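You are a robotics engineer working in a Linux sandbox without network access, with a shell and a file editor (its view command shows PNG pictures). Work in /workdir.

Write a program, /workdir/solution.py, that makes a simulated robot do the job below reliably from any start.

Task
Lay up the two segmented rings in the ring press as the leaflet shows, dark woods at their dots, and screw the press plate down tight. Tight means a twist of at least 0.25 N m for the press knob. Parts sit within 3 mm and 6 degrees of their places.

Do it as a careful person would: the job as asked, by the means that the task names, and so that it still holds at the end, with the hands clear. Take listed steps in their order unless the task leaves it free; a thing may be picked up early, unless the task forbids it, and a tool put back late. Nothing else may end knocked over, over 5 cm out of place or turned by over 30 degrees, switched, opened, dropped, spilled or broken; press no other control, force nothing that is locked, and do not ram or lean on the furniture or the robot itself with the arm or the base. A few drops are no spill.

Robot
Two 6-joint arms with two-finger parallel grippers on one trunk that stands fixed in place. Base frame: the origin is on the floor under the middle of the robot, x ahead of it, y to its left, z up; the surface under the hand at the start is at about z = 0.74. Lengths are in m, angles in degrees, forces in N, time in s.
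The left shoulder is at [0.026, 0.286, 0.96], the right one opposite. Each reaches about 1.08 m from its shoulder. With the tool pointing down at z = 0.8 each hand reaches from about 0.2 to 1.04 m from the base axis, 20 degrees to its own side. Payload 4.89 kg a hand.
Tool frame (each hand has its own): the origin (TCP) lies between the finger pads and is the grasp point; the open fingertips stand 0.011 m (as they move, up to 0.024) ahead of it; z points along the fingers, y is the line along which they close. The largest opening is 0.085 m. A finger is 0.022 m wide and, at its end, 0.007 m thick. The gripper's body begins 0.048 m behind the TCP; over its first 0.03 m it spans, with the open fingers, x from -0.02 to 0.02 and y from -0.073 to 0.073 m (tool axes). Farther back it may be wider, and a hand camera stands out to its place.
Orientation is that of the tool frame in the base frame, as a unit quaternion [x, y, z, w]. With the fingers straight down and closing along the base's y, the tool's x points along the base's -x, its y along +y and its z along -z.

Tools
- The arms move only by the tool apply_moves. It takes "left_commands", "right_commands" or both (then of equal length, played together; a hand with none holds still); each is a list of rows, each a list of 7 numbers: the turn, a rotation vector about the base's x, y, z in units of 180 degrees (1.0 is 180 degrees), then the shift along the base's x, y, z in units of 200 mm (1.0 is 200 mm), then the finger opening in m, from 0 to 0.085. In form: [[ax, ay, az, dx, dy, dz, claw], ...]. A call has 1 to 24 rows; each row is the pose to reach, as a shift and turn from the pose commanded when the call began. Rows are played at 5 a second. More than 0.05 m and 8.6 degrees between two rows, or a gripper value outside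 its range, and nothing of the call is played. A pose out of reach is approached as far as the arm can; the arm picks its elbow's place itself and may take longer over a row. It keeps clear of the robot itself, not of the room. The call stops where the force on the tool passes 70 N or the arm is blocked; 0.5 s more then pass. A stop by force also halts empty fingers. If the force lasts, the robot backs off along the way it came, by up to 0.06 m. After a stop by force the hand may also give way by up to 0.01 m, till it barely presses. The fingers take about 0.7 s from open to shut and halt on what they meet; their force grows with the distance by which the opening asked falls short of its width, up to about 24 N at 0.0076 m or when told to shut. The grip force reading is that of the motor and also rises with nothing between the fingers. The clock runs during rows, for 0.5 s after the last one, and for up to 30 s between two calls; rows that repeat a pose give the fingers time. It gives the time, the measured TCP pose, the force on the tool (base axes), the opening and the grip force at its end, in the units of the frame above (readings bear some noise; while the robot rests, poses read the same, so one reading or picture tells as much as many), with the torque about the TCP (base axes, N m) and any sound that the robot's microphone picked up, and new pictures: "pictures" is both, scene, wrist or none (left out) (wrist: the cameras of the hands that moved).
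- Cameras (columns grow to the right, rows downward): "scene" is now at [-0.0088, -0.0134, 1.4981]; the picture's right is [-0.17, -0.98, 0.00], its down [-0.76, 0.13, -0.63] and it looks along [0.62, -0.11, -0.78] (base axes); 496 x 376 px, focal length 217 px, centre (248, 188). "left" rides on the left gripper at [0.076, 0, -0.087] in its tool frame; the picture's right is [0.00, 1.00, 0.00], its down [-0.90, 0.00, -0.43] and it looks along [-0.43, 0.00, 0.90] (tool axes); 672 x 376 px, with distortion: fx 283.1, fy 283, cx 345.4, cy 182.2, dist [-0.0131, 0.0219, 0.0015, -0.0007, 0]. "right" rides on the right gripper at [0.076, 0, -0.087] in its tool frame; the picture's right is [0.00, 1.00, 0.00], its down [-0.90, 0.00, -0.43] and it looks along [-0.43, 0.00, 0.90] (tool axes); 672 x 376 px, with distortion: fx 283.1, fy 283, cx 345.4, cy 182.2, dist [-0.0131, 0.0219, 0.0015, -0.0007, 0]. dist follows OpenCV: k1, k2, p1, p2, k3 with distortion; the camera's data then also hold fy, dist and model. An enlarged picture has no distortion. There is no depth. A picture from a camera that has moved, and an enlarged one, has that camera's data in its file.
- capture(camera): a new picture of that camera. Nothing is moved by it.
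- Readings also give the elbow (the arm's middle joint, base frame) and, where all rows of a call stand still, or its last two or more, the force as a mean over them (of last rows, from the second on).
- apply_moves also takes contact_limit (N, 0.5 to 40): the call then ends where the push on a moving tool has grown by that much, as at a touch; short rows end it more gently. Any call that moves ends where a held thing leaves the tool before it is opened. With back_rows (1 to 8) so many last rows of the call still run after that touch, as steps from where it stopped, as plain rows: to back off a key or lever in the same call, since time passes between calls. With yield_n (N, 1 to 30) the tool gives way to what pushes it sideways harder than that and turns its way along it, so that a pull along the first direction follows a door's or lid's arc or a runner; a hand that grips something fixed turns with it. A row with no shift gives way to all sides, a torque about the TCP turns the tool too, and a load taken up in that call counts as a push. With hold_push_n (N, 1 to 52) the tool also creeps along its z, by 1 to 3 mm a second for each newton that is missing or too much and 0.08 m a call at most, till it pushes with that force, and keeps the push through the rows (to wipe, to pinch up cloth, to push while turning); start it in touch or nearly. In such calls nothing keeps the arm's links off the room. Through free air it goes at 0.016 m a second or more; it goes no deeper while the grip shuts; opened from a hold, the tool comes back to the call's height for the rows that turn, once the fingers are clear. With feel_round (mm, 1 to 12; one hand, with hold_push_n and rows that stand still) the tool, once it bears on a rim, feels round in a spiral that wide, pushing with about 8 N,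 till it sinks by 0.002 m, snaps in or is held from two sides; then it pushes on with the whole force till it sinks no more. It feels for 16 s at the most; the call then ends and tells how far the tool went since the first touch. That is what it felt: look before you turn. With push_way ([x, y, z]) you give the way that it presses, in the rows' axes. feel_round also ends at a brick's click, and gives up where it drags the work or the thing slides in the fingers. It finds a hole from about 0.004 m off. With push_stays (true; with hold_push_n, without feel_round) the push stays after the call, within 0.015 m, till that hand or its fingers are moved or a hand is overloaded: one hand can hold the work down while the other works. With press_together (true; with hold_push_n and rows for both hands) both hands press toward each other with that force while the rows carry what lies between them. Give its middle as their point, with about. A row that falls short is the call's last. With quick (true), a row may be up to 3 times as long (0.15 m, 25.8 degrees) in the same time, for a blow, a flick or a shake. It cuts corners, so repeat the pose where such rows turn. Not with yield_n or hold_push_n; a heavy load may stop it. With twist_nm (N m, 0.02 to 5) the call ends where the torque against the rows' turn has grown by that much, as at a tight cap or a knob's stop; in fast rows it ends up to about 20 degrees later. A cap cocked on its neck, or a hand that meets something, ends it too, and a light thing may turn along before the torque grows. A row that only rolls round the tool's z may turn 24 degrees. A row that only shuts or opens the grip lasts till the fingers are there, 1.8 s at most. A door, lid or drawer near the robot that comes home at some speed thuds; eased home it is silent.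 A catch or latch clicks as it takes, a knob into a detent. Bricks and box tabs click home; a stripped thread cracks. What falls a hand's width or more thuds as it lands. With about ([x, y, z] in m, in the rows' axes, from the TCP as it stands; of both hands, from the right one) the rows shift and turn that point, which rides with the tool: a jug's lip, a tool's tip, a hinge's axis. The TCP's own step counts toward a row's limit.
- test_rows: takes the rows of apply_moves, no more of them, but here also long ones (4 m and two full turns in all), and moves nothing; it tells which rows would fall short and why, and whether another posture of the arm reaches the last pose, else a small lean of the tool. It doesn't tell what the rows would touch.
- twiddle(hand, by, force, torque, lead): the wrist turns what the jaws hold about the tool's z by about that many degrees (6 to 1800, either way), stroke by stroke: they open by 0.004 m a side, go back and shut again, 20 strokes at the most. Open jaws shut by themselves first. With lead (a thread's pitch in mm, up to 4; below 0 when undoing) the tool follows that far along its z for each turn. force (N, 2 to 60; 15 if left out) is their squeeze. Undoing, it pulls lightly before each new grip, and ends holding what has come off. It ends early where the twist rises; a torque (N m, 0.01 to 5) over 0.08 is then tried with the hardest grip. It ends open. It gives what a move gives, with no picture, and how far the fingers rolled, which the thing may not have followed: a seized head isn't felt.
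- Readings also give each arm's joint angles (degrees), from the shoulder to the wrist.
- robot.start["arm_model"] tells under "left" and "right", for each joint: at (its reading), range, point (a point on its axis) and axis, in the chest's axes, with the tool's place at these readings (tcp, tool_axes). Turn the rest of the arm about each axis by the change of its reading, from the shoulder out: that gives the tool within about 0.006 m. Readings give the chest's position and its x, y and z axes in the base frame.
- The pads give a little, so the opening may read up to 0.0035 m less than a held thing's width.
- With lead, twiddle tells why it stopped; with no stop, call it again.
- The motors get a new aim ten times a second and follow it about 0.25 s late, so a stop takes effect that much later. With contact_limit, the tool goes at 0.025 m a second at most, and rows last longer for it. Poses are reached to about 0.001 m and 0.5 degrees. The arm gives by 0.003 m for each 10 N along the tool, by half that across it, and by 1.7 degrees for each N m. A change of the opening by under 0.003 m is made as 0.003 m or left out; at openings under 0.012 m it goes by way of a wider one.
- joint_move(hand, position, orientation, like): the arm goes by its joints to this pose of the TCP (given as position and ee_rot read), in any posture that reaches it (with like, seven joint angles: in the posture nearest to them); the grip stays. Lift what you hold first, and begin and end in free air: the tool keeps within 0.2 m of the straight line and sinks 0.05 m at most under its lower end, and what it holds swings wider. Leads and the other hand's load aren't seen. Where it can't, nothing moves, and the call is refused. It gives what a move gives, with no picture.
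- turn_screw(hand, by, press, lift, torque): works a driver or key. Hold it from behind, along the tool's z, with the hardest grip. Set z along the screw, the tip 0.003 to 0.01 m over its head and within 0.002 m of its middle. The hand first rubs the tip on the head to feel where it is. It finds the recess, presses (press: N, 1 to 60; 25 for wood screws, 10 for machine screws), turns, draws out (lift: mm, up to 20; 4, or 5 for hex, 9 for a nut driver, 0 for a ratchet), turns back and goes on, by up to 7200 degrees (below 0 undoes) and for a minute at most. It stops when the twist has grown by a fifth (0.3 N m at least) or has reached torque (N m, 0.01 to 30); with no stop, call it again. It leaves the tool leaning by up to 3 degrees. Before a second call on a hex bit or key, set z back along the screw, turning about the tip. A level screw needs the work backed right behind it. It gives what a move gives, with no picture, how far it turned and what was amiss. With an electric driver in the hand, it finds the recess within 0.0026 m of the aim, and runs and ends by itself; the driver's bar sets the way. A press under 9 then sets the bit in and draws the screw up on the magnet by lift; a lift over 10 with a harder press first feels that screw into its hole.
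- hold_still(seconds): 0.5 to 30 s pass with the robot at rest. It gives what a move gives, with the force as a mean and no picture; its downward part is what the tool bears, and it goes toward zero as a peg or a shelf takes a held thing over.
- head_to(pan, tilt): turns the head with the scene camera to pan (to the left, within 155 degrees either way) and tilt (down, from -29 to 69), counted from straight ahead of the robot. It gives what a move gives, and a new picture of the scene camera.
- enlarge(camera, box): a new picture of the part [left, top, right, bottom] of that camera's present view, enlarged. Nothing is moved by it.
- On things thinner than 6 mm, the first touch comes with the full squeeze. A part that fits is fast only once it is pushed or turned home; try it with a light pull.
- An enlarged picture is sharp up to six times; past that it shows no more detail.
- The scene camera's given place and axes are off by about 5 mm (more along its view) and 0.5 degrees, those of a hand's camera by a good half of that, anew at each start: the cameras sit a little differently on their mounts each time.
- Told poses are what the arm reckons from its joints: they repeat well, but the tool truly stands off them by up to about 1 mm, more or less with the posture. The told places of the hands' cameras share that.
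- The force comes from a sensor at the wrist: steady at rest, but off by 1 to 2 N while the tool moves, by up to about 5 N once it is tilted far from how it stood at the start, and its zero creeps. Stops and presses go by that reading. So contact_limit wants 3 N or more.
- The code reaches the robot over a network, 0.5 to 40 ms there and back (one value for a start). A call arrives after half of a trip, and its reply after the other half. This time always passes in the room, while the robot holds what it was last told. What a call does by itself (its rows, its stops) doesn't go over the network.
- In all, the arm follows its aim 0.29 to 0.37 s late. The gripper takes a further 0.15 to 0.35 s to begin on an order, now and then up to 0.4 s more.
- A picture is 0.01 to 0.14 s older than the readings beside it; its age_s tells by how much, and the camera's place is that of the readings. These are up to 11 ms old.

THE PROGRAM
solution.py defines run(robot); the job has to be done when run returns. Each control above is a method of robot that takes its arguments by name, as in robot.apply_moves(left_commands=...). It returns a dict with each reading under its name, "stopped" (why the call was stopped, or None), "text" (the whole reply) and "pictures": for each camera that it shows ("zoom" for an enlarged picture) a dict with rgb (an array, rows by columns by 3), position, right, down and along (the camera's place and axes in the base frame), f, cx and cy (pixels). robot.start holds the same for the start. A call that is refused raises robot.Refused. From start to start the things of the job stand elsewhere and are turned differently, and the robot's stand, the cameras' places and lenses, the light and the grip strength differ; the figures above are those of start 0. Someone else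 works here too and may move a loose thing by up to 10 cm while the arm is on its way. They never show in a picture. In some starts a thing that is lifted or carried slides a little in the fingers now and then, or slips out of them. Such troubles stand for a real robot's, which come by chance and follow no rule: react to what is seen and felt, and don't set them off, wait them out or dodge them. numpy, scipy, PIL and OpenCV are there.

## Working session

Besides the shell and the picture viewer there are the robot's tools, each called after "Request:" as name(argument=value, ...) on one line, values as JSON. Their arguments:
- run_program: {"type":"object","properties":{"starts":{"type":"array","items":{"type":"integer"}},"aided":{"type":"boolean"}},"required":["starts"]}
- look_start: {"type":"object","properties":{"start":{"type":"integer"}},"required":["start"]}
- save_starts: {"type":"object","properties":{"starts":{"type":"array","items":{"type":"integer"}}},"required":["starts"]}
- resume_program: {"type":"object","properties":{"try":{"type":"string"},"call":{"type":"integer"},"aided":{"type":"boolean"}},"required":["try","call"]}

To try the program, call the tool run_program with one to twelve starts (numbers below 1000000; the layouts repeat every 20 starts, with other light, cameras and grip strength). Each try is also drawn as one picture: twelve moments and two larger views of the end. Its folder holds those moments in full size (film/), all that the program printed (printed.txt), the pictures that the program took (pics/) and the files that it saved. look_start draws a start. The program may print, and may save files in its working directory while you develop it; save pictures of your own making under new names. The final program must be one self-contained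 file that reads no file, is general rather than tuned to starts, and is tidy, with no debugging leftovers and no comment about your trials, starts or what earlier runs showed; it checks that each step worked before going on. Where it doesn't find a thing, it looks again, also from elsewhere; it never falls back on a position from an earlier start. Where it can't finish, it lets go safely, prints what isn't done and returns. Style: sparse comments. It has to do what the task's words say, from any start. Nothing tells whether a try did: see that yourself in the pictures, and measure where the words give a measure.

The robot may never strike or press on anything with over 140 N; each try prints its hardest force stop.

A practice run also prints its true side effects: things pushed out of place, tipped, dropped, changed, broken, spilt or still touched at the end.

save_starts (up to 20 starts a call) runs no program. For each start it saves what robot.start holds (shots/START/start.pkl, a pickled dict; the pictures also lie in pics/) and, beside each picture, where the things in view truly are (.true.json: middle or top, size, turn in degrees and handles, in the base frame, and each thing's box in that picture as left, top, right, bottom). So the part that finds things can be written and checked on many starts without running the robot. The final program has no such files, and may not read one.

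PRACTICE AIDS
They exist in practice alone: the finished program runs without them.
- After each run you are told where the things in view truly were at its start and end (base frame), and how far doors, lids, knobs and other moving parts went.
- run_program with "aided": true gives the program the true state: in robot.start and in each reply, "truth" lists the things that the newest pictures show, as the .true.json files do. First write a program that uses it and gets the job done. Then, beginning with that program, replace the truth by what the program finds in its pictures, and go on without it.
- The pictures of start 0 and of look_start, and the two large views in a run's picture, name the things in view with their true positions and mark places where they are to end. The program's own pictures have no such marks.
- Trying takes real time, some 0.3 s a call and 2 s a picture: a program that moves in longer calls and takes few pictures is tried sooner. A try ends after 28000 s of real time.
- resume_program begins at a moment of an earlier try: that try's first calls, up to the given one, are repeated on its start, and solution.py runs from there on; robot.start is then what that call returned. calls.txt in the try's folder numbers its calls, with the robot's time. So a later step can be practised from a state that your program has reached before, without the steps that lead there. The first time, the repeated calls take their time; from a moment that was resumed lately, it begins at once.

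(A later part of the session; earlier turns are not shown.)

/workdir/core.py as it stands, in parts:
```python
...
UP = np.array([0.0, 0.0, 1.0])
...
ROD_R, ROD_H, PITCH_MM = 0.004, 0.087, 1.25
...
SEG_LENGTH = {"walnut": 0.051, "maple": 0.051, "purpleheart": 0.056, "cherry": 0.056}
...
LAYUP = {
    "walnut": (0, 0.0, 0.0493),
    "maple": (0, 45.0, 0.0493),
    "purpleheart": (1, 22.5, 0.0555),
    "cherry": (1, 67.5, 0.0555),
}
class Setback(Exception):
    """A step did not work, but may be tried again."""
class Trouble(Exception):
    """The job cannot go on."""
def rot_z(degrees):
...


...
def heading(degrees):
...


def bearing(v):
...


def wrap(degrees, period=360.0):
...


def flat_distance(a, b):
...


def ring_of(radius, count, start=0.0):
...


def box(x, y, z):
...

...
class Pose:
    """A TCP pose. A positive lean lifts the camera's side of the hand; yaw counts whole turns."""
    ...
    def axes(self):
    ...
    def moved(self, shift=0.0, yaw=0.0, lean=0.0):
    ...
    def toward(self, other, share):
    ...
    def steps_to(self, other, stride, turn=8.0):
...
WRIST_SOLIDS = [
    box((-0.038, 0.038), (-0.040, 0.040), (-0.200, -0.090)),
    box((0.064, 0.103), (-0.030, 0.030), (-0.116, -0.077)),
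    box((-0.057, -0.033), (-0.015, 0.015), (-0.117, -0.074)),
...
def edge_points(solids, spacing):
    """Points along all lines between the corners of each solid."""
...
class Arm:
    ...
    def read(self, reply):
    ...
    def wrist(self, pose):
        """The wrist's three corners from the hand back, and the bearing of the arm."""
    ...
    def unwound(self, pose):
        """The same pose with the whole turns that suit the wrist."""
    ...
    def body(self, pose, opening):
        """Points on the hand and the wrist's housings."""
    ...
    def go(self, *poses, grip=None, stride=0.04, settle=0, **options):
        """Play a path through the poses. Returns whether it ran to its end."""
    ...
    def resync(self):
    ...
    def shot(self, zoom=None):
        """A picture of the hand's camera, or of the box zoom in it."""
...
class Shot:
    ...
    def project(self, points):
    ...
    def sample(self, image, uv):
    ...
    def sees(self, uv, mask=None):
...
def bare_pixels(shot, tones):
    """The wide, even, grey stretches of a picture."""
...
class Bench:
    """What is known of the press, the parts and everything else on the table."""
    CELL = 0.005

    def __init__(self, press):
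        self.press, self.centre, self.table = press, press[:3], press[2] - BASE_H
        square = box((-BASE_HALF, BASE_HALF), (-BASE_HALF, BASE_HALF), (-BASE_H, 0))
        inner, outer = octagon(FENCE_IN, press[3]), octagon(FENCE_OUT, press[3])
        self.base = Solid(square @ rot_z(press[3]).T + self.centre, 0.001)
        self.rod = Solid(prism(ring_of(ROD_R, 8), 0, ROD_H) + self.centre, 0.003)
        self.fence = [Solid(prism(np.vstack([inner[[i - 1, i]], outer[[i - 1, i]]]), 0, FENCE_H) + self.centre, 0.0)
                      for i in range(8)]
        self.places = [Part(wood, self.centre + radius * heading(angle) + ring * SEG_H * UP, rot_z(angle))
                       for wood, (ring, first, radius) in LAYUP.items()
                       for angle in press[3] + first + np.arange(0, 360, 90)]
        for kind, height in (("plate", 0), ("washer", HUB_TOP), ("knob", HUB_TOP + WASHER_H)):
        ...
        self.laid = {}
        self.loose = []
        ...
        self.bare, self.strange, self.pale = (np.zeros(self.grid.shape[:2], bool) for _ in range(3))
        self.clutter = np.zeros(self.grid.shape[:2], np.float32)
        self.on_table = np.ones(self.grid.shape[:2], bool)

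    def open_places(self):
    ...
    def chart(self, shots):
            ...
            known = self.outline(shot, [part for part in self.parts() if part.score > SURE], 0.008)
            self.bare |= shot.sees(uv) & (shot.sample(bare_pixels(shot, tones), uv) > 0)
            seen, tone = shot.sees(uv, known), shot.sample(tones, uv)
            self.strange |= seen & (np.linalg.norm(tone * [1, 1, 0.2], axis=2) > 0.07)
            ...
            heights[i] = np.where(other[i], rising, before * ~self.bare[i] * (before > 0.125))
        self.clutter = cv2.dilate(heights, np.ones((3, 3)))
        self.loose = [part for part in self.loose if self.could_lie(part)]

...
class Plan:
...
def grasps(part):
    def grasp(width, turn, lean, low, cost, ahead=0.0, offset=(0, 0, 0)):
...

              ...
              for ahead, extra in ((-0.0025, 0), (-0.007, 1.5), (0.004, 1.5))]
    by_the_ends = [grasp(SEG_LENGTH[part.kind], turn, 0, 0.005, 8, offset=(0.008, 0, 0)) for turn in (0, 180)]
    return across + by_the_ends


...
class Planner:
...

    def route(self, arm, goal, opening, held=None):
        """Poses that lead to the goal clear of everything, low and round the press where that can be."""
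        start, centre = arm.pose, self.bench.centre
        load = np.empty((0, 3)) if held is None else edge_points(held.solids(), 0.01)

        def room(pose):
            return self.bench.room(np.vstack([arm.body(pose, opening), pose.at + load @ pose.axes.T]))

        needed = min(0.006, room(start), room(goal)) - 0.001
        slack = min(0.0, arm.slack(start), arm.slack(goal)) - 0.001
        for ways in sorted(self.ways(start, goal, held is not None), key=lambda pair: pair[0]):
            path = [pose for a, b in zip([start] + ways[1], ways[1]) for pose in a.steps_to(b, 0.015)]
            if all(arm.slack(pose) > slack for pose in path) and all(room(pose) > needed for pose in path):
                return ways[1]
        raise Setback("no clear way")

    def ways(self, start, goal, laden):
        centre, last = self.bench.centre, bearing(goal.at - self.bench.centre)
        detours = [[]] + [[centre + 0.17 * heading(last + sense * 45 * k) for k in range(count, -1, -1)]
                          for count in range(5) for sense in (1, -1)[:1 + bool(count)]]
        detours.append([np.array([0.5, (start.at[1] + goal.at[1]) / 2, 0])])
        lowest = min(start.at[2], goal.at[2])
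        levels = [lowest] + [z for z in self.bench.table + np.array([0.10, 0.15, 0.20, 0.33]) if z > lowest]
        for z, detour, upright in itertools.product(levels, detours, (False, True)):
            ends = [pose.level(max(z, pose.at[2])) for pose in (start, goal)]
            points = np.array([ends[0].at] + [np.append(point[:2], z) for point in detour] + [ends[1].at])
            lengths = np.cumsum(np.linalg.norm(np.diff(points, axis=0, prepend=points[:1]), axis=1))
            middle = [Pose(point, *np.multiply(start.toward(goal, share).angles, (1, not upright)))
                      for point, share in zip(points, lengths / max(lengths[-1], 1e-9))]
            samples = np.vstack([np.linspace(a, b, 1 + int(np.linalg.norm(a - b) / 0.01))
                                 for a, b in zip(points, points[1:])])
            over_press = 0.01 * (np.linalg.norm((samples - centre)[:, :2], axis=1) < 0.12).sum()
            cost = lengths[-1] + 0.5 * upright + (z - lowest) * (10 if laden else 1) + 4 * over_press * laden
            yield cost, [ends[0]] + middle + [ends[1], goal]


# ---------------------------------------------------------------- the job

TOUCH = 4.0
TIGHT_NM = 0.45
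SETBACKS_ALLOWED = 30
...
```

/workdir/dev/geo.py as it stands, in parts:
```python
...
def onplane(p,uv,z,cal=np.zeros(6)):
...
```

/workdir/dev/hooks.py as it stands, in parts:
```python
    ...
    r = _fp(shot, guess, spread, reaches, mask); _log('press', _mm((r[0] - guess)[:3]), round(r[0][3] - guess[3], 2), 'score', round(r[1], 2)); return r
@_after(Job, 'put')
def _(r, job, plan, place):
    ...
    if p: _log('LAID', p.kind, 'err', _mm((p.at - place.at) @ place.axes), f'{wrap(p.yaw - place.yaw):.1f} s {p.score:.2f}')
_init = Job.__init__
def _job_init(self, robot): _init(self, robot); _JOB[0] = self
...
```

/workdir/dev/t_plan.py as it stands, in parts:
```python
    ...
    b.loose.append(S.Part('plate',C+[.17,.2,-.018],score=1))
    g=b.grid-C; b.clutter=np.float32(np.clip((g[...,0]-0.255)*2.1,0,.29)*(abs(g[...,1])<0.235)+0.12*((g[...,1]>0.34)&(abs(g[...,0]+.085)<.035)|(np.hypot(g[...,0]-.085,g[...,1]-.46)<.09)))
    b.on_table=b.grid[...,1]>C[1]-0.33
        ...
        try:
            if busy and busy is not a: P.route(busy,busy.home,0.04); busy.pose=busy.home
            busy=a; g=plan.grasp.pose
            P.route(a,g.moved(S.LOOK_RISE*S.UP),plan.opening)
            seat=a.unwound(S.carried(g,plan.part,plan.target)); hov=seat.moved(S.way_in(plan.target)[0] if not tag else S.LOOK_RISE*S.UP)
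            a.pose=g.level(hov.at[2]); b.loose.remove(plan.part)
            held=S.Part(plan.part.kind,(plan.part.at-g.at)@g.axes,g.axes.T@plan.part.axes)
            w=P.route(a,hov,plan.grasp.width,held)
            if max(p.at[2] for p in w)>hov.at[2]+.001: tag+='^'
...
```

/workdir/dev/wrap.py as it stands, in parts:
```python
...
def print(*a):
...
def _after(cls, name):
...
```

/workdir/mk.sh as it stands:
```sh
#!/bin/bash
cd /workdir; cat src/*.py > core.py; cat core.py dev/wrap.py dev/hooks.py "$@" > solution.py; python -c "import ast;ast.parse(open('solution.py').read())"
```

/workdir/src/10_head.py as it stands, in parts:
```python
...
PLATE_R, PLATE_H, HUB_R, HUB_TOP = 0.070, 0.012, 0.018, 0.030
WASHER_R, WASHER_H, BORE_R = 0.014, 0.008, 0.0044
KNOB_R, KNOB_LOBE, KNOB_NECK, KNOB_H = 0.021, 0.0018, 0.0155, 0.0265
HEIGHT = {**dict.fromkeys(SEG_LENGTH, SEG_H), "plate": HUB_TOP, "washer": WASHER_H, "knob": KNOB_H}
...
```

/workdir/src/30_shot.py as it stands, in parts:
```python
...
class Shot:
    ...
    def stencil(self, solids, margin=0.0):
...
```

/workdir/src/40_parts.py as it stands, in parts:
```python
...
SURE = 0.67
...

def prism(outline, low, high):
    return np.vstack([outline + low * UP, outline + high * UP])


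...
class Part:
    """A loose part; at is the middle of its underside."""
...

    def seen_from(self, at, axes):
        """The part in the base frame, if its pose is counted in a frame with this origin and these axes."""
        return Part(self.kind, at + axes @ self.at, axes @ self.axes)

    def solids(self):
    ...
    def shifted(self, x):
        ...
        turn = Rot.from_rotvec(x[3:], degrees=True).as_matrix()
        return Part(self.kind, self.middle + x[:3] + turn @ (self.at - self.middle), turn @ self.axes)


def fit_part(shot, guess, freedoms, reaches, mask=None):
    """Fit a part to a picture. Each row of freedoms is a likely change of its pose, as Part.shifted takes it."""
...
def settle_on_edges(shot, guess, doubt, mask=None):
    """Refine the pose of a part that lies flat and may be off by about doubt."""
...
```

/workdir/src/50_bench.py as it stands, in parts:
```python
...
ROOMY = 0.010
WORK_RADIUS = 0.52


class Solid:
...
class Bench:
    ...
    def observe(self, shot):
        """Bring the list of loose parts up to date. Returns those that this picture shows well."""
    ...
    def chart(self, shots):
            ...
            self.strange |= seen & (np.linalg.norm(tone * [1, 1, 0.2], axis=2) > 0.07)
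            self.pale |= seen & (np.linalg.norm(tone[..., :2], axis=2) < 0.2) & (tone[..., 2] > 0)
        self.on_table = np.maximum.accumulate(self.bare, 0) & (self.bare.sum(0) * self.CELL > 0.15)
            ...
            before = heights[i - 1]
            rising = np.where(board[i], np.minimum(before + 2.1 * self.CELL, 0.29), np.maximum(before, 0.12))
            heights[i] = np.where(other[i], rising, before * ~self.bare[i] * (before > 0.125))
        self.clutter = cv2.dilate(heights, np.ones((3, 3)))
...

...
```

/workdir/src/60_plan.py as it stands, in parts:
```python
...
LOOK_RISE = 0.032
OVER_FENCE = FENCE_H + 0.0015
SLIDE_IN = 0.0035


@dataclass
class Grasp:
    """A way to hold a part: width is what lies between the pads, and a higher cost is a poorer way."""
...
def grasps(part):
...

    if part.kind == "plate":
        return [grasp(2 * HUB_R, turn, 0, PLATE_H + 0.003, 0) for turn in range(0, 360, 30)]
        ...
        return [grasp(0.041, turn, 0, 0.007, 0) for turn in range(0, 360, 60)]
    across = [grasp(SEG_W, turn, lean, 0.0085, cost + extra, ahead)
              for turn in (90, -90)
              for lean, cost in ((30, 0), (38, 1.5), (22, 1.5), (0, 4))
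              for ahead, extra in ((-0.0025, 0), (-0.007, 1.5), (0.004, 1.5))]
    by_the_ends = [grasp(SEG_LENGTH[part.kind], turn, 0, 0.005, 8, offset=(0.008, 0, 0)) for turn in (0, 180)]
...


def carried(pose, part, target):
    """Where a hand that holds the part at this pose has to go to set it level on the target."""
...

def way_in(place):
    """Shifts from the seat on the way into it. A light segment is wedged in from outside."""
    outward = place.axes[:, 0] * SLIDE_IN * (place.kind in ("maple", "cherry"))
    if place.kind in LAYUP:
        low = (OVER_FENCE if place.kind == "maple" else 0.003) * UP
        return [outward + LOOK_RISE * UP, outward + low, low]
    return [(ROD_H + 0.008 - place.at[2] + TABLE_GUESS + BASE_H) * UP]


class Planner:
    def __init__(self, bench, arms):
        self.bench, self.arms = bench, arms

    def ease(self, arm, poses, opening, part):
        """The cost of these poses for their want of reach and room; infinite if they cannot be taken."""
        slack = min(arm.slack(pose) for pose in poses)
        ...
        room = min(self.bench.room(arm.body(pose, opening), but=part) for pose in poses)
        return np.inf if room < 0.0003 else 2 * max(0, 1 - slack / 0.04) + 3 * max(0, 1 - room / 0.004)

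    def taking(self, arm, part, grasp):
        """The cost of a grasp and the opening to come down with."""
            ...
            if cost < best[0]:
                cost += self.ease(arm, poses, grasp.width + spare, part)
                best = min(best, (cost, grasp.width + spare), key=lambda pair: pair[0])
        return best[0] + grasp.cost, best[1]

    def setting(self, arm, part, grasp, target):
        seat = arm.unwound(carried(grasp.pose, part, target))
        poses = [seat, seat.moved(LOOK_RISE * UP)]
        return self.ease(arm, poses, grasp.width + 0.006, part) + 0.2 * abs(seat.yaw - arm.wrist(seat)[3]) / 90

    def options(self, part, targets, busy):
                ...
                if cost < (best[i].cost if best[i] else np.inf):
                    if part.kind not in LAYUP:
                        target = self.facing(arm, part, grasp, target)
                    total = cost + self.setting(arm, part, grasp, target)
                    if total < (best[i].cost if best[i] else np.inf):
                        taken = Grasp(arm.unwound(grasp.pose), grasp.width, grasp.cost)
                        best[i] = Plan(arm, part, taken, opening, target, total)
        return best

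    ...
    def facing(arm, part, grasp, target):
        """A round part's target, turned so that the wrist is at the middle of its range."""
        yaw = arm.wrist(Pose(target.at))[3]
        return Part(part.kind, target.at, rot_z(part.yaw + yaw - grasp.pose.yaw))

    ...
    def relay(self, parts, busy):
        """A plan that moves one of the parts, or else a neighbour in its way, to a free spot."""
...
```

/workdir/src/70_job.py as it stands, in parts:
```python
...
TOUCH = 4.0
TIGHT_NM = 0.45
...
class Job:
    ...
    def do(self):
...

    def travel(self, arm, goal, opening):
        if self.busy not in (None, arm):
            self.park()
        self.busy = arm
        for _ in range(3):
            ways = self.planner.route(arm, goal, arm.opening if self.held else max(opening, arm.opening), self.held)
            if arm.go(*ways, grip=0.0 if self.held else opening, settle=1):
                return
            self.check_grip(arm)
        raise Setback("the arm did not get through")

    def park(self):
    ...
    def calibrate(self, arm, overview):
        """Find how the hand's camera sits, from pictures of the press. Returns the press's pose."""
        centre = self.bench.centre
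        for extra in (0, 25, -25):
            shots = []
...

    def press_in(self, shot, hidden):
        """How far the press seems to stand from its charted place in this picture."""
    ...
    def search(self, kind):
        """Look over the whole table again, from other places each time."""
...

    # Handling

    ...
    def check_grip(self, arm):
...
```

```bash
cd /workdir; python - <<'EOF'
p='/workdir/src/60_plan.py'; s=open(p).read()
s=s[:s.index("    def route(self, arm")]+'''    def route(self, arm, goal, opening, held=None):
        """Poses that lead to the goal clear of everything, low and round the press where that can be."""
        start = arm.pose
        load = np.empty((0, 3)) if held is None else edge_points(held.solids(), 0.01)

        def room(pose):
            return self.bench.room(np.vstack([arm.body(pose, opening), pose.at + load @ pose.axes.T]))

        needed = min(0.007, room(start), room(goal)) - 0.001
        slack = min(0.0, arm.slack(start), arm.slack(goal)) - 0.001
        for _, way in sorted(self.ways(arm, goal, held is not None), key=lambda pair: pair[0]):
            path = [pose for a, b in zip([start] + way, way) for pose in a.steps_to(b, 0.015)]
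            if all(arm.slack(pose) > slack for pose in path) and all(room(pose) > needed for pose in path):
                return way
        raise Setback("there is no clear way")

    def ways(self, arm, goal, laden):
        """Ways to the goal with their costs: at several heights, by several detours, turning early or late."""
        start, centre = arm.pose, self.bench.centre
        detours = [[], [np.array([0.5, (start.at[1] + goal.at[1]) / 2])]]
        detours += [[centre + 0.17 * heading(bearing(goal.at - centre) + sense * 45 * k) for k in range(count, -1, -1)]
                    for count in range(5) for sense in (1, -1)[:1 + bool(count)]]
        lowest = min(start.at[2], goal.at[2])
        levels = [lowest] + [z for z in self.bench.table + np.array([0.10, 0.15, 0.20, 0.33]) if z > lowest]
        for z, detour in itertools.product(levels, detours):
            first, last = (pose.level(z) if z > pose.at[2] and arm.slack(pose.level(z)) > 0 else pose
                           for pose in (start, goal))
            points = np.array([first.at] + [np.append(point[:2], z) for point in detour] + [last.at])
            lengths = np.cumsum(np.linalg.norm(np.diff(points, axis=0, prepend=points[:1]), axis=1))
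            samples = np.vstack([np.linspace(a, b, 1 + int(np.linalg.norm(a - b) / 0.01))
                                 for a, b in zip(points, points[1:])])
            over_press = 0.01 * (np.linalg.norm((samples - centre)[:, :2], axis=1) < 0.12).sum()
            cost = lengths[-1] + (z - lowest) * (10 if laden else 1) + 4 * over_press * laden
            evenly = [Pose(point, *start.toward(goal, share).angles)
                      for point, share in zip(points, lengths / max(lengths[-1], 1e-9))]
            yield cost, evenly + [last, goal]
            yield cost + 0.5, [first] + [Pose(pose.at, pose.yaw) for pose in evenly] + [last, goal]
            for k in range(len(points)):
                yield cost + 0.3, ([Pose(point, *start.angles) for point in points[:k + 1]]
                                   + [Pose(point, *goal.angles) for point in points[k:]] + [goal])
'''
s=s.replace('''    by_the_ends = [grasp(SEG_LENGTH[part.kind], turn, 0, 0.005, 8, offset=(0.008, 0, 0)) for turn in (0, 180)]
''','''    by_the_ends = [grasp(SEG_LENGTH[part.kind], turn, lean, 0.004, 8 + lean / 25, offset=(0.009, 0, 0))
                   for turn in (0, 180) for lean in (0, 25)]
''')
open(p,'w').write(s)
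p='/workdir/src/20_arm.py'; s=open(p).read()
s=s.replace("    box((-0.038, 0.038), (-0.040, 0.040), (-0.200, -0.090)),\n","    prism(ring_of(0.043, 8), -0.200, -0.090),\n")
open(p,'w').write(s)
p='/workdir/src/40_parts.py'; s=open(p).read()
pr='''def prism(outline, low, high):
    return np.vstack([outline + low * UP, outline + high * UP])
'''
s=s.replace(pr+'\n\n',''); open(p,'w').write(s)
open('/workdir/src/10_head.py','a').write('\n\n'+pr)
p='/workdir/src/50_bench.py'; s=open(p).read()
s=s.replace('''        self.clutter = np.zeros(self.grid.shape[:2], np.float32)
''','''        self.clutter = np.zeros(self.grid.shape[:2], np.float32)
        self.seen_through = np.zeros((len(self.LEVELS),) + self.bare.shape, bool)
''').replace('''    CELL = 0.005
''','''    CELL = 0.005
    LEVELS = np.arange(0.02, 0.125, 0.01)
''').replace('''            self.bare |= shot.sees(uv) & (shot.sample(bare_pixels(shot, tones), uv) > 0)
''','''            bare = bare_pixels(shot, tones)
            for free, height in zip([self.bare, *self.seen_through], [0, *self.LEVELS]):
                level = shot.project(self.grid + height * UP)
                free |= shot.sees(level) & (shot.sample(bare, level) > 0)
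''').replace('''        self.clutter = cv2.dilate(heights, np.ones((3, 3)))
''','''        tops = (~self.seen_through * self.LEVELS[:, None, None]).max(0, initial=0.02) + 0.01
        heights = np.where(heights <= 0.12, np.minimum(heights, tops), heights)
        self.clutter = cv2.dilate(np.float32(heights), np.ones((3, 3)))
''')
open(p,'w').write(s)
EOF
cat src/*.py > core.py; python dev/t_chart.py | cut -c1-50; cat > /tmp/d.py <<'EOF'
import sys; sys.path.insert(0,'/workdir')
import core as S, pickle, numpy as np
class R: start=pickle.load(open('/workdir/shots/0/start.pkl','rb'))
a=S.Arm(R,'right'); b=S.Bench(np.array([.67,-.1,.758,0]))
for idx in (0,4,8,12):
    pl=b.places[idx]; b.laid={p:p for p in b.places[:idx//4*4+4] if p is not pl}
    print(pl.kind,[(g.pose.lean,g.cost,[round(float(b.room(a.body(g.pose,o)))*1000,1) for o in (0.026,0.033)]) for g in S.grasps(pl)[:12]])
EOF
python /tmp/d.py
```

```text
4.496395111083984
5.141443729400635
[('che', np.float64(0.82)), ('che', np.float64(0.9
4.680296182632446
5.32837176322937
[('che', np.float64(0.89)), ('che', np.float64(0.7
walnut [(30, 0, [-0.9, -1.8]), (30, 1.5, [-3.5, -5.9]), (30, 1.5, [2.5, 3.0]), (38, 1.5, [2.5, 2.9]), (38, 3.0, [0.3, -0.6]), (38, 3.0, [2.5, 2.9]), (22, 1.5, [-3.4, -5.9]), (22, 3.0, [-3.6, -6.4]), (22, 3.0, [-0.3, -1.3]), (0, 4, [-5.0, -6.2]), (0, 5.5, [-4.5, -5.9]), (0, 5.5, [-4.6, -6.2])]
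maple [(30, 0, [-0.9, -1.8]), (30, 1.5, [-3.5, -5.9]), (30, 1.5, [-2.3, -0.0]), (38, 1.5, [0.4, 2.3]), (38, 3.0, [0.3, -0.6]), (38, 3.0, [-2.5, -0.2]), (22, 1.5, [-3.4, -5.9]), (22, 3.0, [-3.6, -6.4]), (22, 3.0, [-1.9, -1.3]), (0, 4, [-5.0, -6.3]), (0, 5.5, [-4.5, -5.9]), (0, 5.5, [-4.6, -6.2])]
purpleheart [(30, 0, [3.5, 1.2]), (30, 1.5, [2.8, -0.7]), (30, 1.5, [8.1, 5.8]), (38, 1.5, [7.6, 5.4]), (38, 3.0, [4.4, 2.2]), (38, 3.0, [8.5, 8.9]), (22, 1.5, [2.8, -0.7]), (22, 3.0, [1.1, -0.7]), (22, 3.0, [3.9, 1.6]), (0, 4, [2.5, -0.7]), (0, 5.5, [-0.6, -0.9]), (0, 5.5, [1.5, -0.7])]
cherry [(30, 0, [3.5, 1.2]), (30, 1.5, [1.3, -0.7]), (30, 1.5, [-0.3, 1.3]), (38, 1.5, [2.8, 3.9]), (38, 3.0, [2.1, 2.2]), (38, 3.0, [-0.5, 0.2]), (22, 1.5, [2.8, -0.7]), (22, 3.0, [0.7, -0.7]), (22, 3.0, [0.2, 1.6]), (0, 4, [2.5, -0.7]), (0, 5.5, [-0.6, -0.9]), (0, 5.5, [1.5, -0.7])]
```

View /workdir/pics/m.png

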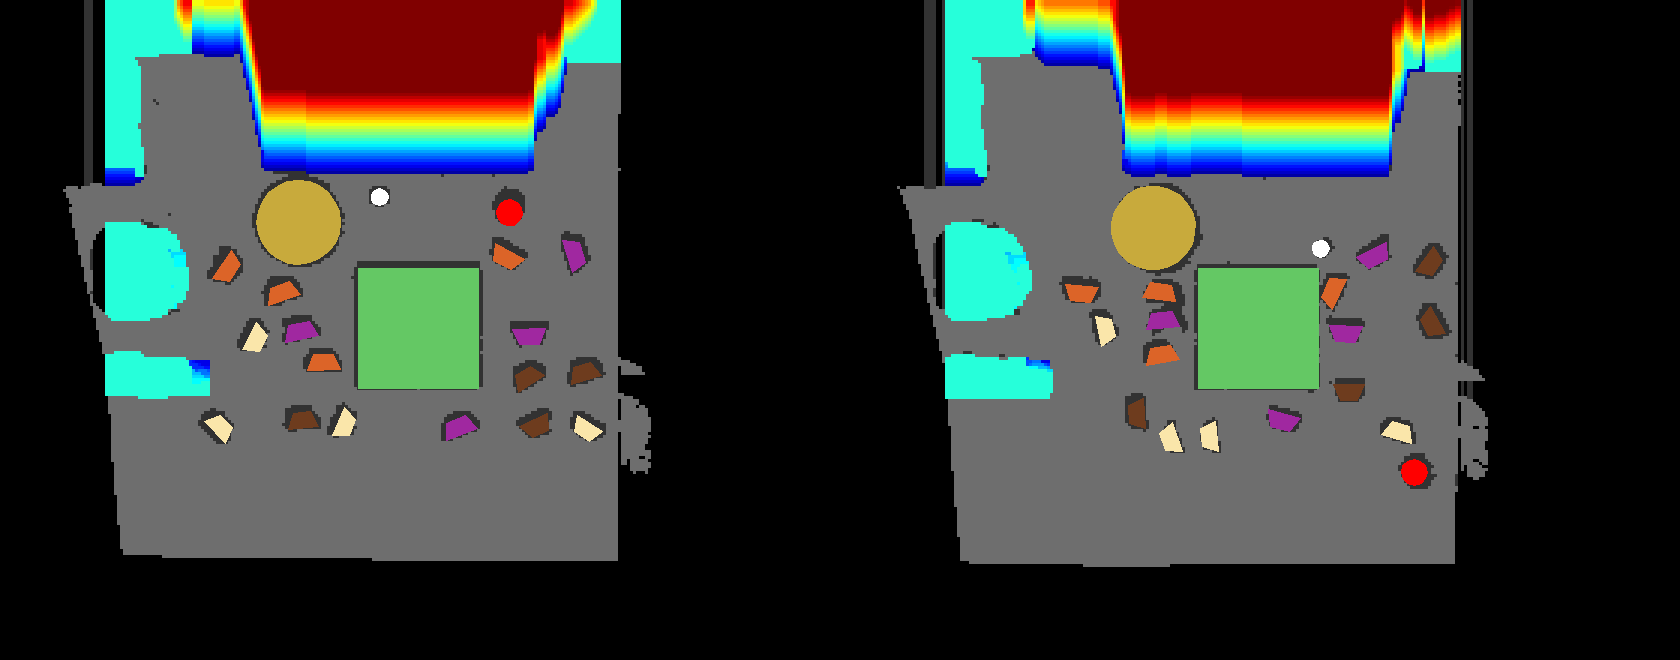

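```bash
cd /workdir; cat > /tmp/d.py <<'EOF'
import sys; sys.path[:0]=['/workdir','/workdir/dev']
import numpy as np, geo
def tri(obs):
    A=np.zeros((3,3)); b=np.zeros(3)
    for f,uv in obs:
        p=geo.load(f'runs/009_start8/pics/{f}_left.png'); c=p['position']; d=geo.onplane(p,uv,0.74)-c; d/=np.linalg.norm(d)
        M=np.eye(3)-np.outer(d,d); A+=M; b+=M@c
    return np.linalg.solve(A,b)
print('bowl top',tri([('018',(646,179)),('021',(624,317))]))
print('dowel top',tri([('021',(610,160)),('023',(608,318))]))
EOF
python /tmp/d.py; python - <<'EOF'
p='/workdir/src/50_bench.py'; s=open(p).read()
s=s.replace('''        self.seen_through = np.zeros((len(self.LEVELS),) + self.bare.shape, bool)
''','').replace('''    LEVELS = np.arange(0.02, 0.125, 0.01)
''','').replace('''            bare = bare_pixels(shot, tones)
            for free, height in zip([self.bare, *self.seen_through], [0, *self.LEVELS]):
                level = shot.project(self.grid + height * UP)
                free |= shot.sees(level) & (shot.sample(bare, level) > 0)
''','''            self.bare |= shot.sees(uv) & (shot.sample(bare_pixels(shot, tones), uv) > 0)
''').replace('''        tops = (~self.seen_through * self.LEVELS[:, None, None]).max(0, initial=0.02) + 0.01
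        heights = np.where(heights <= 0.12, np.minimum(heights, tops), heights)
        self.clutter = cv2.dilate(np.float32(heights), np.ones((3, 3)))
''','''        self.clutter = cv2.dilate(heights, np.ones((3, 3)))
''').replace("(tone[..., 2] > 0)","(tone[..., 2] > -0.3)")
open(p,'w').write(s)
EOF
```

```text
bowl top [0.85101922 0.49350526 0.80226301]
dowel top [0.68628079 0.42542785 0.82380001]
```

```bash
cd /workdir; python - <<'EOF'
p='/workdir/src/50_bench.py'; s=open(p).read()
s=s.replace("np.maximum(before, 0.12))","np.maximum(before, UPRIGHT_H))").replace("np.minimum(before + 2.1 * self.CELL, 0.29)","np.minimum(before + BOARD_SLOPE * self.CELL, BOARD_H)").replace("(before > 0.125)","(before > UPRIGHT_H + 0.005)")
s=s.replace("WORK_RADIUS = 0.52\n","WORK_RADIUS = 0.52\nUPRIGHT_H, BOARD_H, BOARD_SLOPE = 0.095, 0.29, 2.1\n")
open(p,'w').write(s)

p='/workdir/src/40_parts.py'; s=open(p).read()
s=s.replace("turn @ (self.at - self.middle), turn @ self.axes)","turn @ (self.at - self.middle), turn @ self.axes, self.score)")
s=s.replace('''    def seen_from(self, at, axes):
        """The part in the base frame, if its pose is counted in a frame with this origin and these axes."""
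        return Part(self.kind, at + axes @ self.at, axes @ self.axes)
''','''    def moved(self, shift):
        return Part(self.kind, self.at + shift, self.axes, self.score)

    def within(self, hand):
        """The part as counted in the hand's frame."""
        return Part(self.kind, (self.at - hand.at) @ hand.axes, hand.axes.T @ self.axes, self.score)

    def held_by(self, hand):
        """A part that is counted in the hand's frame, in the base frame."""
        return Part(self.kind, hand.at + hand.axes @ self.at, hand.axes @ self.axes, self.score)
''')
open(p,'w').write(s)

p='/workdir/src/60_plan.py'; s=open(p).read()
s=s.replace('''((30, 0), (38, 1.5), (22, 1.5), (0, 4))''','''((30, 0), (37, 0.2), (44, 1.5), (20, 1.5), (0, 4))''').replace('''((-0.0025, 0), (-0.007, 1.5), (0.004, 1.5))''','''((-0.004, 0), (-0.001, 0.2), (-0.008, 2), (0.005, 2))''')
old=s[s.index("def way_in(place):"):s.index("class Planner:")]
s=s.replace(old,'''def way_in(place):
    """Shifts from a segment's seat on the way there: walnut from within the fence, light woods as wedges."""
    outward = place.axes[:, 0] * {"walnut": -0.0015, "purpleheart": 0.0}.get(place.kind, SLIDE_IN)
    low = (OVER_FENCE if place.kind == "maple" else 0.003) * UP
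    return [outward + LOOK_RISE * UP, outward + low, low]


''')
s=s.replace('''        self.bench, self.arms = bench, arms

    def ease(self, arm, poses, opening, part):''','''        self.bench, self.arms = bench, arms
        self.tried = []

    def ease(self, arm, poses, opening, part, ample):''')
s=s.replace("2 * max(0, 1 - slack / 0.04) + 3 * max(0, 1 - room / 0.004)","4 * max(0, 1 - slack / 0.04) ** 2 + 3 * max(0, 1 - room / ample)")
s=s.replace("cost += self.ease(arm, poses, grasp.width + spare, part)","cost += self.ease(arm, poses, grasp.width + spare, part, 0.004)")
s=s.replace('''        return best[0] + grasp.cost, best[1]
''','''        repeats = sum(arm is other and flat_distance(part.at, at) < 0.01 and abs(wrap(pose.yaw - yaw)) < 25
                      for other, at, yaw in self.tried)
        return best[0] + grasp.cost + 5 * repeats, best[1]
''')
s=s.replace('''        poses = [seat, seat.moved(LOOK_RISE * UP)]
        return self.ease(arm, poses, grasp.width + 0.006, part) + 0.2 * abs(seat.yaw - arm.wrist(seat)[3]) / 90
''','''        return (self.ease(arm, [seat], grasp.width, part, 0.001) / 2
                + self.ease(arm, [seat, seat.moved(0.05 * UP)], grasp.width + LET_GO, part, 0.002) / 2)
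''')
s=s.replace("SLIDE_IN = 0.0035\n","SLIDE_IN = 0.0035\nLET_GO = 0.006\n")
s=s.replace('''        """A round part's target, turned so that the wrist is at the middle of its range."""
        yaw = arm.wrist(Pose(target.at))[3]
''','''        """A round part's target, turned to suit the wrist, which is wound back for the knob."""
        yaw = arm.wrist(Pose(target.at))[3] + WIND_BACK * (part.kind == "knob")
''').replace("LET_GO = 0.006\n","LET_GO = 0.006\nWIND_BACK = 140\n")
s=s.replace('''    def route(self, arm, goal, opening, held=None):
        """Poses that lead to the goal clear of everything, low and round the press where that can be."""
        start = arm.pose
''','''    def route(self, arm, start, goal, opening, held):
        """Poses that lead to the goal clear of everything, low and round the press where that can be."""
''').replace("self.ways(arm, goal, held is not None)","self.ways(arm, start, goal, held is not None)").replace("def ways(self, arm, goal, laden):","def ways(self, arm, start, goal, laden):").replace("        start, centre = arm.pose, self.bench.centre\n        detours","        centre = self.bench.centre\n        detours")
open(p,'w').write(s)

p='/workdir/src/70_job.py'; s=open(p).read()
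s=s.replace('''    def travel(self, arm, goal, opening):
        if self.busy not in (None, arm):
            self.park()
        self.busy = arm
        for _ in range(3):
            ways = self.planner.route(arm, goal, arm.opening if self.held else max(opening, arm.opening), self.held)
            if arm.go(*ways, grip=0.0 if self.held else opening, settle=1):
                return
            self.check_grip(arm)
        raise Setback("the arm did not get through")
''','''    def move(self, arm, *poses, **options):
        """Arm.go, with a check that what the hand held is still there."""
        arrived = arm.go(*poses, **options)
        if self.held and (arm.opening < self.width - 0.008 or "left" in (arm.reply["stopped"] or "").split(":")[-1]):
            kind, self.held = self.held.kind, None
            raise Trouble(f"a {kind} slipped out")
        return arrived

    def travel(self, arm, goal, opening=0.0, lift=0.0):
        if self.busy not in (None, arm):
            self.park()
        self.busy = arm
        top = arm.pose.at[2] + lift
        for _ in range(3):
            start = arm.pose.level(max(top, arm.pose.at[2]))
            way = self.planner.route(arm, start, goal, max(opening, arm.opening), self.held)
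            if self.move(arm, start, *way, grip=opening, settle=1):
                return
        raise Setback("the arm did not get through")
''')
s=s[:s.index("    # Handling")]+'''    # Taking

    def fill_one(self, places):
        kind = places[0].kind
        parts = [part for part in self.bench.loose if part.kind == kind]
        if not parts:
            return self.search(kind)
        parts.sort(key=lambda part: (part.score < SURE, flat_distance(part.at, self.bench.centre)))
        parts = parts[:len(places)]
        direct = self.planner.direct(parts, places, self.busy)
        plan = direct or self.planner.relay(parts, self.busy)
        if plan is None:
            raise Trouble(f"there is no room to take a {kind}")
        self.planner.tried.append((plan.arm, plan.part.at, plan.grasp.pose.yaw))
        self.take(plan)
        place = min(places, key=lambda place: flat_distance(place.at, plan.target.at))
        if not direct:
            self.set_aside(plan)
        elif kind in LAYUP:
            self.lay(plan, place)
        elif kind == "knob":
            self.screw(plan, place)
        else:
            self.slip_over_rod(plan, place)

    def take(self, plan):
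        arm, bench, kind = plan.arm, self.bench, plan.part.kind
        self.travel(arm, plan.grasp.pose.moved(LOOK_RISE * UP), plan.opening)
        found = [part for part in bench.observe(arm.shot())
                 if part.kind == kind and flat_distance(part.at, plan.part.at) < 0.012]
        if not found:
            bench.loose = [part for part in bench.loose if part is not plan.part]
            raise Setback(f"a {kind} is not where it was")
        part = found[0]
        turn = wrap(part.yaw - plan.part.yaw, {"knob": 60, "plate": 1, "washer": 1}.get(kind, 360))
        part.axes = rot_z(plan.part.yaw + turn)
        grasp = Grasp(carried(plan.grasp.pose, plan.part, part), plan.grasp.width, 0)
        cost, opening = self.planner.taking(arm, part, grasp)
        if abs(turn) > 10 or cost == np.inf:
            raise Setback(f"a {kind} lies otherwise than it seemed")
        above = grasp.pose.moved(LOOK_RISE * UP)
        arm.go(above, grip=opening)
        if not arm.go(grasp.pose, contact_limit=TOUCH + 1):
            arm.go(arm.pose.level(above.at[2]))
            raise Setback("the fingers met something")
        arm.go(grip=0.0)
        if not -0.004 < arm.opening - grasp.width < 0.005:
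            arm.go(grip=opening)
            arm.go(above)
            raise Setback(f"the grip on a {kind} failed")
        bench.loose.remove(part)
        self.held, self.width = part.within(arm), arm.opening
        self.held.at[1] = 0.0 if grasp.width < 0.05 else self.held.at[1]

    def look_at_held(self, arm, shot):
        guess = self.held.held_by(arm)
        across, closing = heading(arm.pose.yaw), arm.axes[:, 1]
        freedoms = [[*0.003 * across, 0, 0, 0], [*0.0004 * closing, 0, 0, 0], [*0.0005 * UP, 0, 0, 0],
                    [0, 0, 0, *1.0 * closing], [0, 0, 0, *(3 if guess.kind == "knob" else 0.5) * UP]]
        part = fit_part(shot, guess, freedoms, (7, 5, 3, 2, 2))
        if part.score > 0.5:
            self.held = part.within(arm)
        return part

    # Putting down

    def seat_pose(self, arm, target):
        return arm.unwound(carried(arm.pose, self.held.held_by(arm.pose), target))

    def line_up(self, arm, target, shift):
        """Bring the held part to the shift from its target, by sight. Returns the hand's pose at the seat."""
        hover = self.seat_pose(arm, target).moved(shift)
        self.travel(arm, hover, lift=np.clip(hover.at[2] - arm.pose.at[2], 0, 0.05))
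        shot = arm.shot()
        seen = self.look_at_held(arm, shot)
        seat = self.seat_pose(arm, target).moved(self.press_in(shot, [seen] + self.bench.parts()))
        self.move(arm, seat.moved(shift))
        return seat

    def let_go(self, arm, spare=LET_GO):
        self.held = None
        arm.go(grip=self.width + spare)
        arm.go(arm.pose.moved(0.04 * UP))

    def lay(self, plan, place):
        arm, shifts = plan.arm, way_in(place)
        for _ in range(3):
            seat = self.line_up(arm, place, shifts[0])
            self.move(arm, *(seat.moved(shift) for shift in shifts[1:]), seat.moved(-0.0025 * UP), contact_limit=TOUCH)
            if arm.at[2] - seat.at[2] < 0.013:
                break
            self.move(arm, arm.pose.level(seat.at[2] + LOOK_RISE))
        else:
            self.set_aside(plan)
        if arm.at[2] - seat.at[2] > 0.002:
            inward = seat.moved(-0.0008 * place.axes[:, 0])
            raised = arm.pose.moved(0.002 * UP)
            self.move(arm, raised, inward.level(raised.at[2]))
            self.move(arm, inward.moved(-0.0025 * UP), contact_limit=TOUCH + 2)
        print("seat", place.kind, (arm.at - seat.at) * 1000)
        self.let_go(arm)
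        self.bench.laid[place] = place
        self.inspect(arm, [other for other in self.bench.laid if other.at[2] == place.at[2]])

    def inspect(self, arm, places):
        shot, bench = arm.shot(), self.bench
        offset = self.press_in(shot, bench.parts())
        rod = shot.stencil([bench.rod.corners], 0.002)
        for place in places:
            part = settle_on_edges(shot, bench.laid[place].moved(offset), 0.002, rod).moved(-offset)
            print("  inspect", place.kind, ((part.at - place.at) @ place.axes * 1000).round(1), round(wrap(part.yaw - place.yaw), 1), round(part.score, 2))
            if part.score > 0.6:
                bench.laid[place] = part

    def onto_rod(self, arm, target, depth):
        """Lower the held part over the rod's tip by depth. Returns the hand's pose at the seat."""
        tip = self.bench.centre[2] + ROD_H - target.at[2]
        for _ in range(3):
            seat = self.line_up(arm, target, (tip + 0.006) * UP)
            goal = seat.moved((tip - depth) * UP)
            self.move(arm, goal.moved(-0.002 * UP), stride=0.01, contact_limit=TOUCH + 2)
            if arm.at[2] - goal.at[2] > min(0.003, depth / 2):
                self.move(arm, settle=2, hold_push_n=6, feel_round=4)
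                arm.resync()
            print("seat", target.kind, (arm.at - goal.at) * 1000)
            if arm.at[2] - goal.at[2] < min(0.003, depth / 2):
                return seat
            self.move(arm, arm.pose.level(seat.at[2] + tip + 0.006))
        raise Trouble(f"the {target.kind} did not go over the rod")

    def slip_over_rod(self, plan, place):
        self.onto_rod(plan.arm, plan.target, self.bench.centre[2] + ROD_H - place.at[2])
        self.let_go(plan.arm, 0.012)
        self.bench.laid[place] = place
        self.inspect(plan.arm, [place])

    def screw(self, plan, place):
        arm = plan.arm
        self.onto_rod(arm, plan.target, 0.003)
        self.move(arm, arm.pose.moved(yaw=-2 * WIND_BACK), hold_push_n=4)
        arm.resync()
        before = arm.at[2]
        self.move(arm, arm.pose.moved(0.0045 * UP), settle=1)
        print("pull", (arm.at[2] - before) * 1000, arm.force)
        self.move(arm, arm.pose.moved(-0.003 * UP))
        self.held = None
        for _ in range(8):
            arm.read(self.robot.twiddle(hand=arm.side, by=900, lead=PITCH_MM, torque=TIGHT_NM))
            arm.resync()
            if arm.opening < 0.03:
                raise Trouble("the knob fell off")
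            if arm.reply["stopped"] and self.feels_tight(arm):
                break
        arm.go(arm.pose.moved(0.04 * UP), grip=0.06)
        self.bench.laid[place] = place
        self.inspect(arm, [place])

    def feels_tight(self, arm):
        arm.go(grip=0.0)
        twists = []
        while len(twists) < 10 and (len(twists) < 3 or np.mean(twists[-3:]) < 0.36):
            arm.go(arm.pose.moved(yaw=-2.5), settle=2)
            twists.append(arm.reply[arm.side + "_torque"][2])
        print("twists", twists)
        arm.go(grip=0.06)
        return np.mean(twists[-3:]) >= 0.36

    def set_aside(self, plan):
        arm = plan.arm
        seat = self.seat_pose(arm, plan.target)
        self.travel(arm, seat.moved(0.04 * UP), lift=0.04)
        self.move(arm, seat.moved(-0.002 * UP), contact_limit=TOUCH)
        self.let_go(arm, 0.012)
        self.bench.observe(arm.shot())


def run(robot):
    job = Job(robot)
    try:
        job.do()
        job.park()
    except (Trouble, Setback, robot.Refused) as trouble:
        print("Not finished:", trouble)
'''
open(p,'w').write(s)
p='/workdir/dev/hooks.py'; s=open(p).read()
a=s.index("@_after(Job, 'put')"); b=s.index("_init = Job")
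s=s[:a]+s[b:]
open(p,'w').write(s)
p='/workdir/dev/t_plan.py'; s=open(p).read()
s=s.replace("P.route(busy,busy.home,0.04)","P.route(busy,busy.pose,busy.home,0.04,None)").replace("P.route(a,g.moved(S.LOOK_RISE*S.UP),plan.opening)","P.route(a,a.pose,g.moved(S.LOOK_RISE*S.UP),plan.opening,None)").replace("P.route(a,hov,","P.route(a,a.pose,hov,").replace("+0.12*((g","+0.095*((g").replace("S.way_in(plan.target)[0] if not tag else S.LOOK_RISE*S.UP","(0.053*S.UP if plan.part.kind=='plate' else S.way_in(plan.target)[0]) if not tag else S.LOOK_RISE*S.UP")
open(p,'w').write(s)
EOF
./mk.sh; (python dev/t_plan.py 0 1 2 3 4 5 6 7 8 9 > /tmp/a.txt 2>&1 &  python dev/t_plan.py 10 11 12 13 14 15 16 17 18 19 > /tmp/b.txt 2>&1; wait); cat /tmp/a.txt /tmp/b.txt
```

```text
0 16 wL1 wR1 wR1 wR1^ mR1 mR1 mL1 mL1^ pR1 pR1 pR1 pR2 cL1 cL0 cR1 cR2 pL1 3
1 16 wL1 wL1 wR1 wR1 mR1 mL1^| mL1 mL1 pL1 pL1 pR1 pL1 cL1 cL1 cL1 cL1 pL0 3
2 16 wL1 wL1 wR1 wR1 mR1 mL1^| mL1 mL1 pL1 pR1 pL1 pL2^ cL0 cL1| cL1 cL1 pL0 3
3 16 wR1 wR0 wR0 wL3 mL1 mL1 mL1^ mR1 pR0^ pR0 pL1 pL1 cL1^ cR1 cR1 cL2 STUCK 5
4 16 wR1 wR0 wR1 wL1 mL1 mL1 mL1^ mR1 pR0 pL1 pL1 pL3 cL0^| cL0 cR2 cR8R cR1 pL3 7
5 16 wR1^ wR1 wR1 wR2 mR1 mL1^| mL1 mL2R mL1 pL0 pL1 pR1 pR1 cL1 cL0 cL0 cR1 pL1 4
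6 16 wL1 wL1 wR1 wR1 mR1 mL1 mL1 mL1 pR1 pL1 pL1 pL1 cL0 cR1 cL1 cL1 pL0 2
7 16 wL1 wL1 wL1 wR1 mR1^ mL1 mL1 mL1 pL1^ pL1 pL2 pL2 cL0 cL0 cL1 cL2 pL0 4
8 16 wL1 wR1 wR1 wR1 mR1 mL1^ mL1 mL1 pL1 pL1 pL1 pR3 cR0 cL1 cL0^| cL3R cR1 pL2 5
9 16 wL1 wL1 wR1^| wR1 mR1^| mR1 mR1 mL1 pR1 pR1 pR1| pR8 cR1 cL1 cL0^ cR1 pL2 4
10 16 wL1 wL1^ wR1 wR1 mR1 mL1 mL1 mL1 pL1 pR1 pR0 pL1 cL1 cL1 cL1 cL1 pL0 3
11 16 wR1 wR1 wL1 wR3 mR1 mR1 mR1 mL4R mR2 pR1 pR1 pR1 pR2 cL1 cL0 cR1 cR1 pL1 3
12 16 wR1 wR1 wL1 wL1^| mL1 mL1 mL1 mR1 pR0 pR0 pL1 pL2 cL0 cL0 cR1 cL2 pL0 3
13 16 wR1 wR1 wL1 wL1 mL1 mL1 mL1 mR1 pR0 pL1 pL1 pL1 cL0 cL1 cL1 cL2 pL0 3
14 16 wL1 wR1 wR1 wR1 mR1 mL1^ mL1 mL1 pR1 pR1 pR1 pR1 cL1 cL1 cR1 cR1 pL1 3
15 16 wR1 wR1 wL1 wL1 mL1^ mL1 mL1 mR1 pR0^ pR0 pL1 pR3 cR0 cL1^| cL0 cR2 pL1 4
16 16 wL1 wL1 wR1 wR1 mR1 mL1 mL1 mL1R mL1 pL1 pR1 pR0 pL1 cL0 cL0^ cR1 cR1 pL1 4
17 16 wR1 wR1 wL1 wL1 mL1 mL1 mR1 mL9R mR1 pR1 pL1 pR1 pR1 cL1 cL1 cL1| cL4 pL0 4
18 16 wL1 wL1 wR1^ wR1 mR1 mL1 mL1 mL1 pR1 pR1 pR1 pR2 cR1 cR1 cL1^ cR1| pL1 3
19 16 wL1 wR1 wR1^ wR1 mR1 mR1^ mR1 mL1 pR1 pL1^ pR1 pR1 cR1 cR2 cR2 cL2R cL1 pL0 3
```

```bash
cd /workdir; python - <<'EOF'
p='/workdir/src/60_plan.py'; s=open(p).read()
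old=s[s.index('    if part.kind == "plate":'):s.index("    across = [")]
s=s.replace(old,'''    if part.kind not in LAYUP:
        width, low, step = {"plate": (2 * HUB_R, PLATE_H + 0.002, 30), "washer": (2 * WASHER_R, 0.0018, 30),
                            "knob": (KNOB_ACROSS, 0.007, 60)}[part.kind]
        return [grasp(width, turn, lean, low, abs(lean) / 6)
                for turn in range(0, 360, step) for lean in (0, -10, 10, -20, 20)]
''')
s=s.replace('''        seat = arm.unwound(carried(grasp.pose, part, target))
''','''        seat = arm.unwound(carried(grasp.pose, part, target))
        if part.kind == "knob" and target.at[2] > self.bench.centre[2] and abs(seat.lean) > 1:
            return np.inf
''')
open(p,'w').write(s)
p='/workdir/src/10_head.py'; s=open(p).read()
s=s.replace("KNOB_R, KNOB_LOBE, KNOB_NECK, KNOB_H = 0.021, 0.0018, 0.0155, 0.0265","KNOB_R, KNOB_LOBE, KNOB_ACROSS, KNOB_NECK, KNOB_H = 0.021, 0.0018, 0.0415, 0.0155, 0.0265")
open(p,'w').write(s)
p='/workdir/src/70_job.py'; s=open(p).read()
s=s.replace("hold_push_n=6, feel_round=4)","hold_push_n=6, feel_round=4, push_way=[0, 0, -1])")
open(p,'w').write(s)
EOF
./mk.sh; python dev/t_plan.py 3; cat > dev/sum.sh <<'EOF'
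#!/bin/bash
for d in "$@"; do echo "== $d $(tail -1 $d/log.txt)"; grep -E 'PRINT (Try|Not|Done|pull|twists)|Traceback|Error' $d/log.txt | cut -c1-220
grep '  \. ' $d/log.txt | grep -vE '\| None \| $|changed by as much as was asked|fingers rolled|it sank and bears' | cut -c1-420 | head -${N:-8}; done
EOF
chmod +x dev/sum.sh
```

```text
3 16 wR1 wR0 wR0 wL3 mL1 mL1 mL1^ mR1 pR0^ pR0 pL1 pL1 cL1^ cR1 cR1 cL2 pL2 5
```

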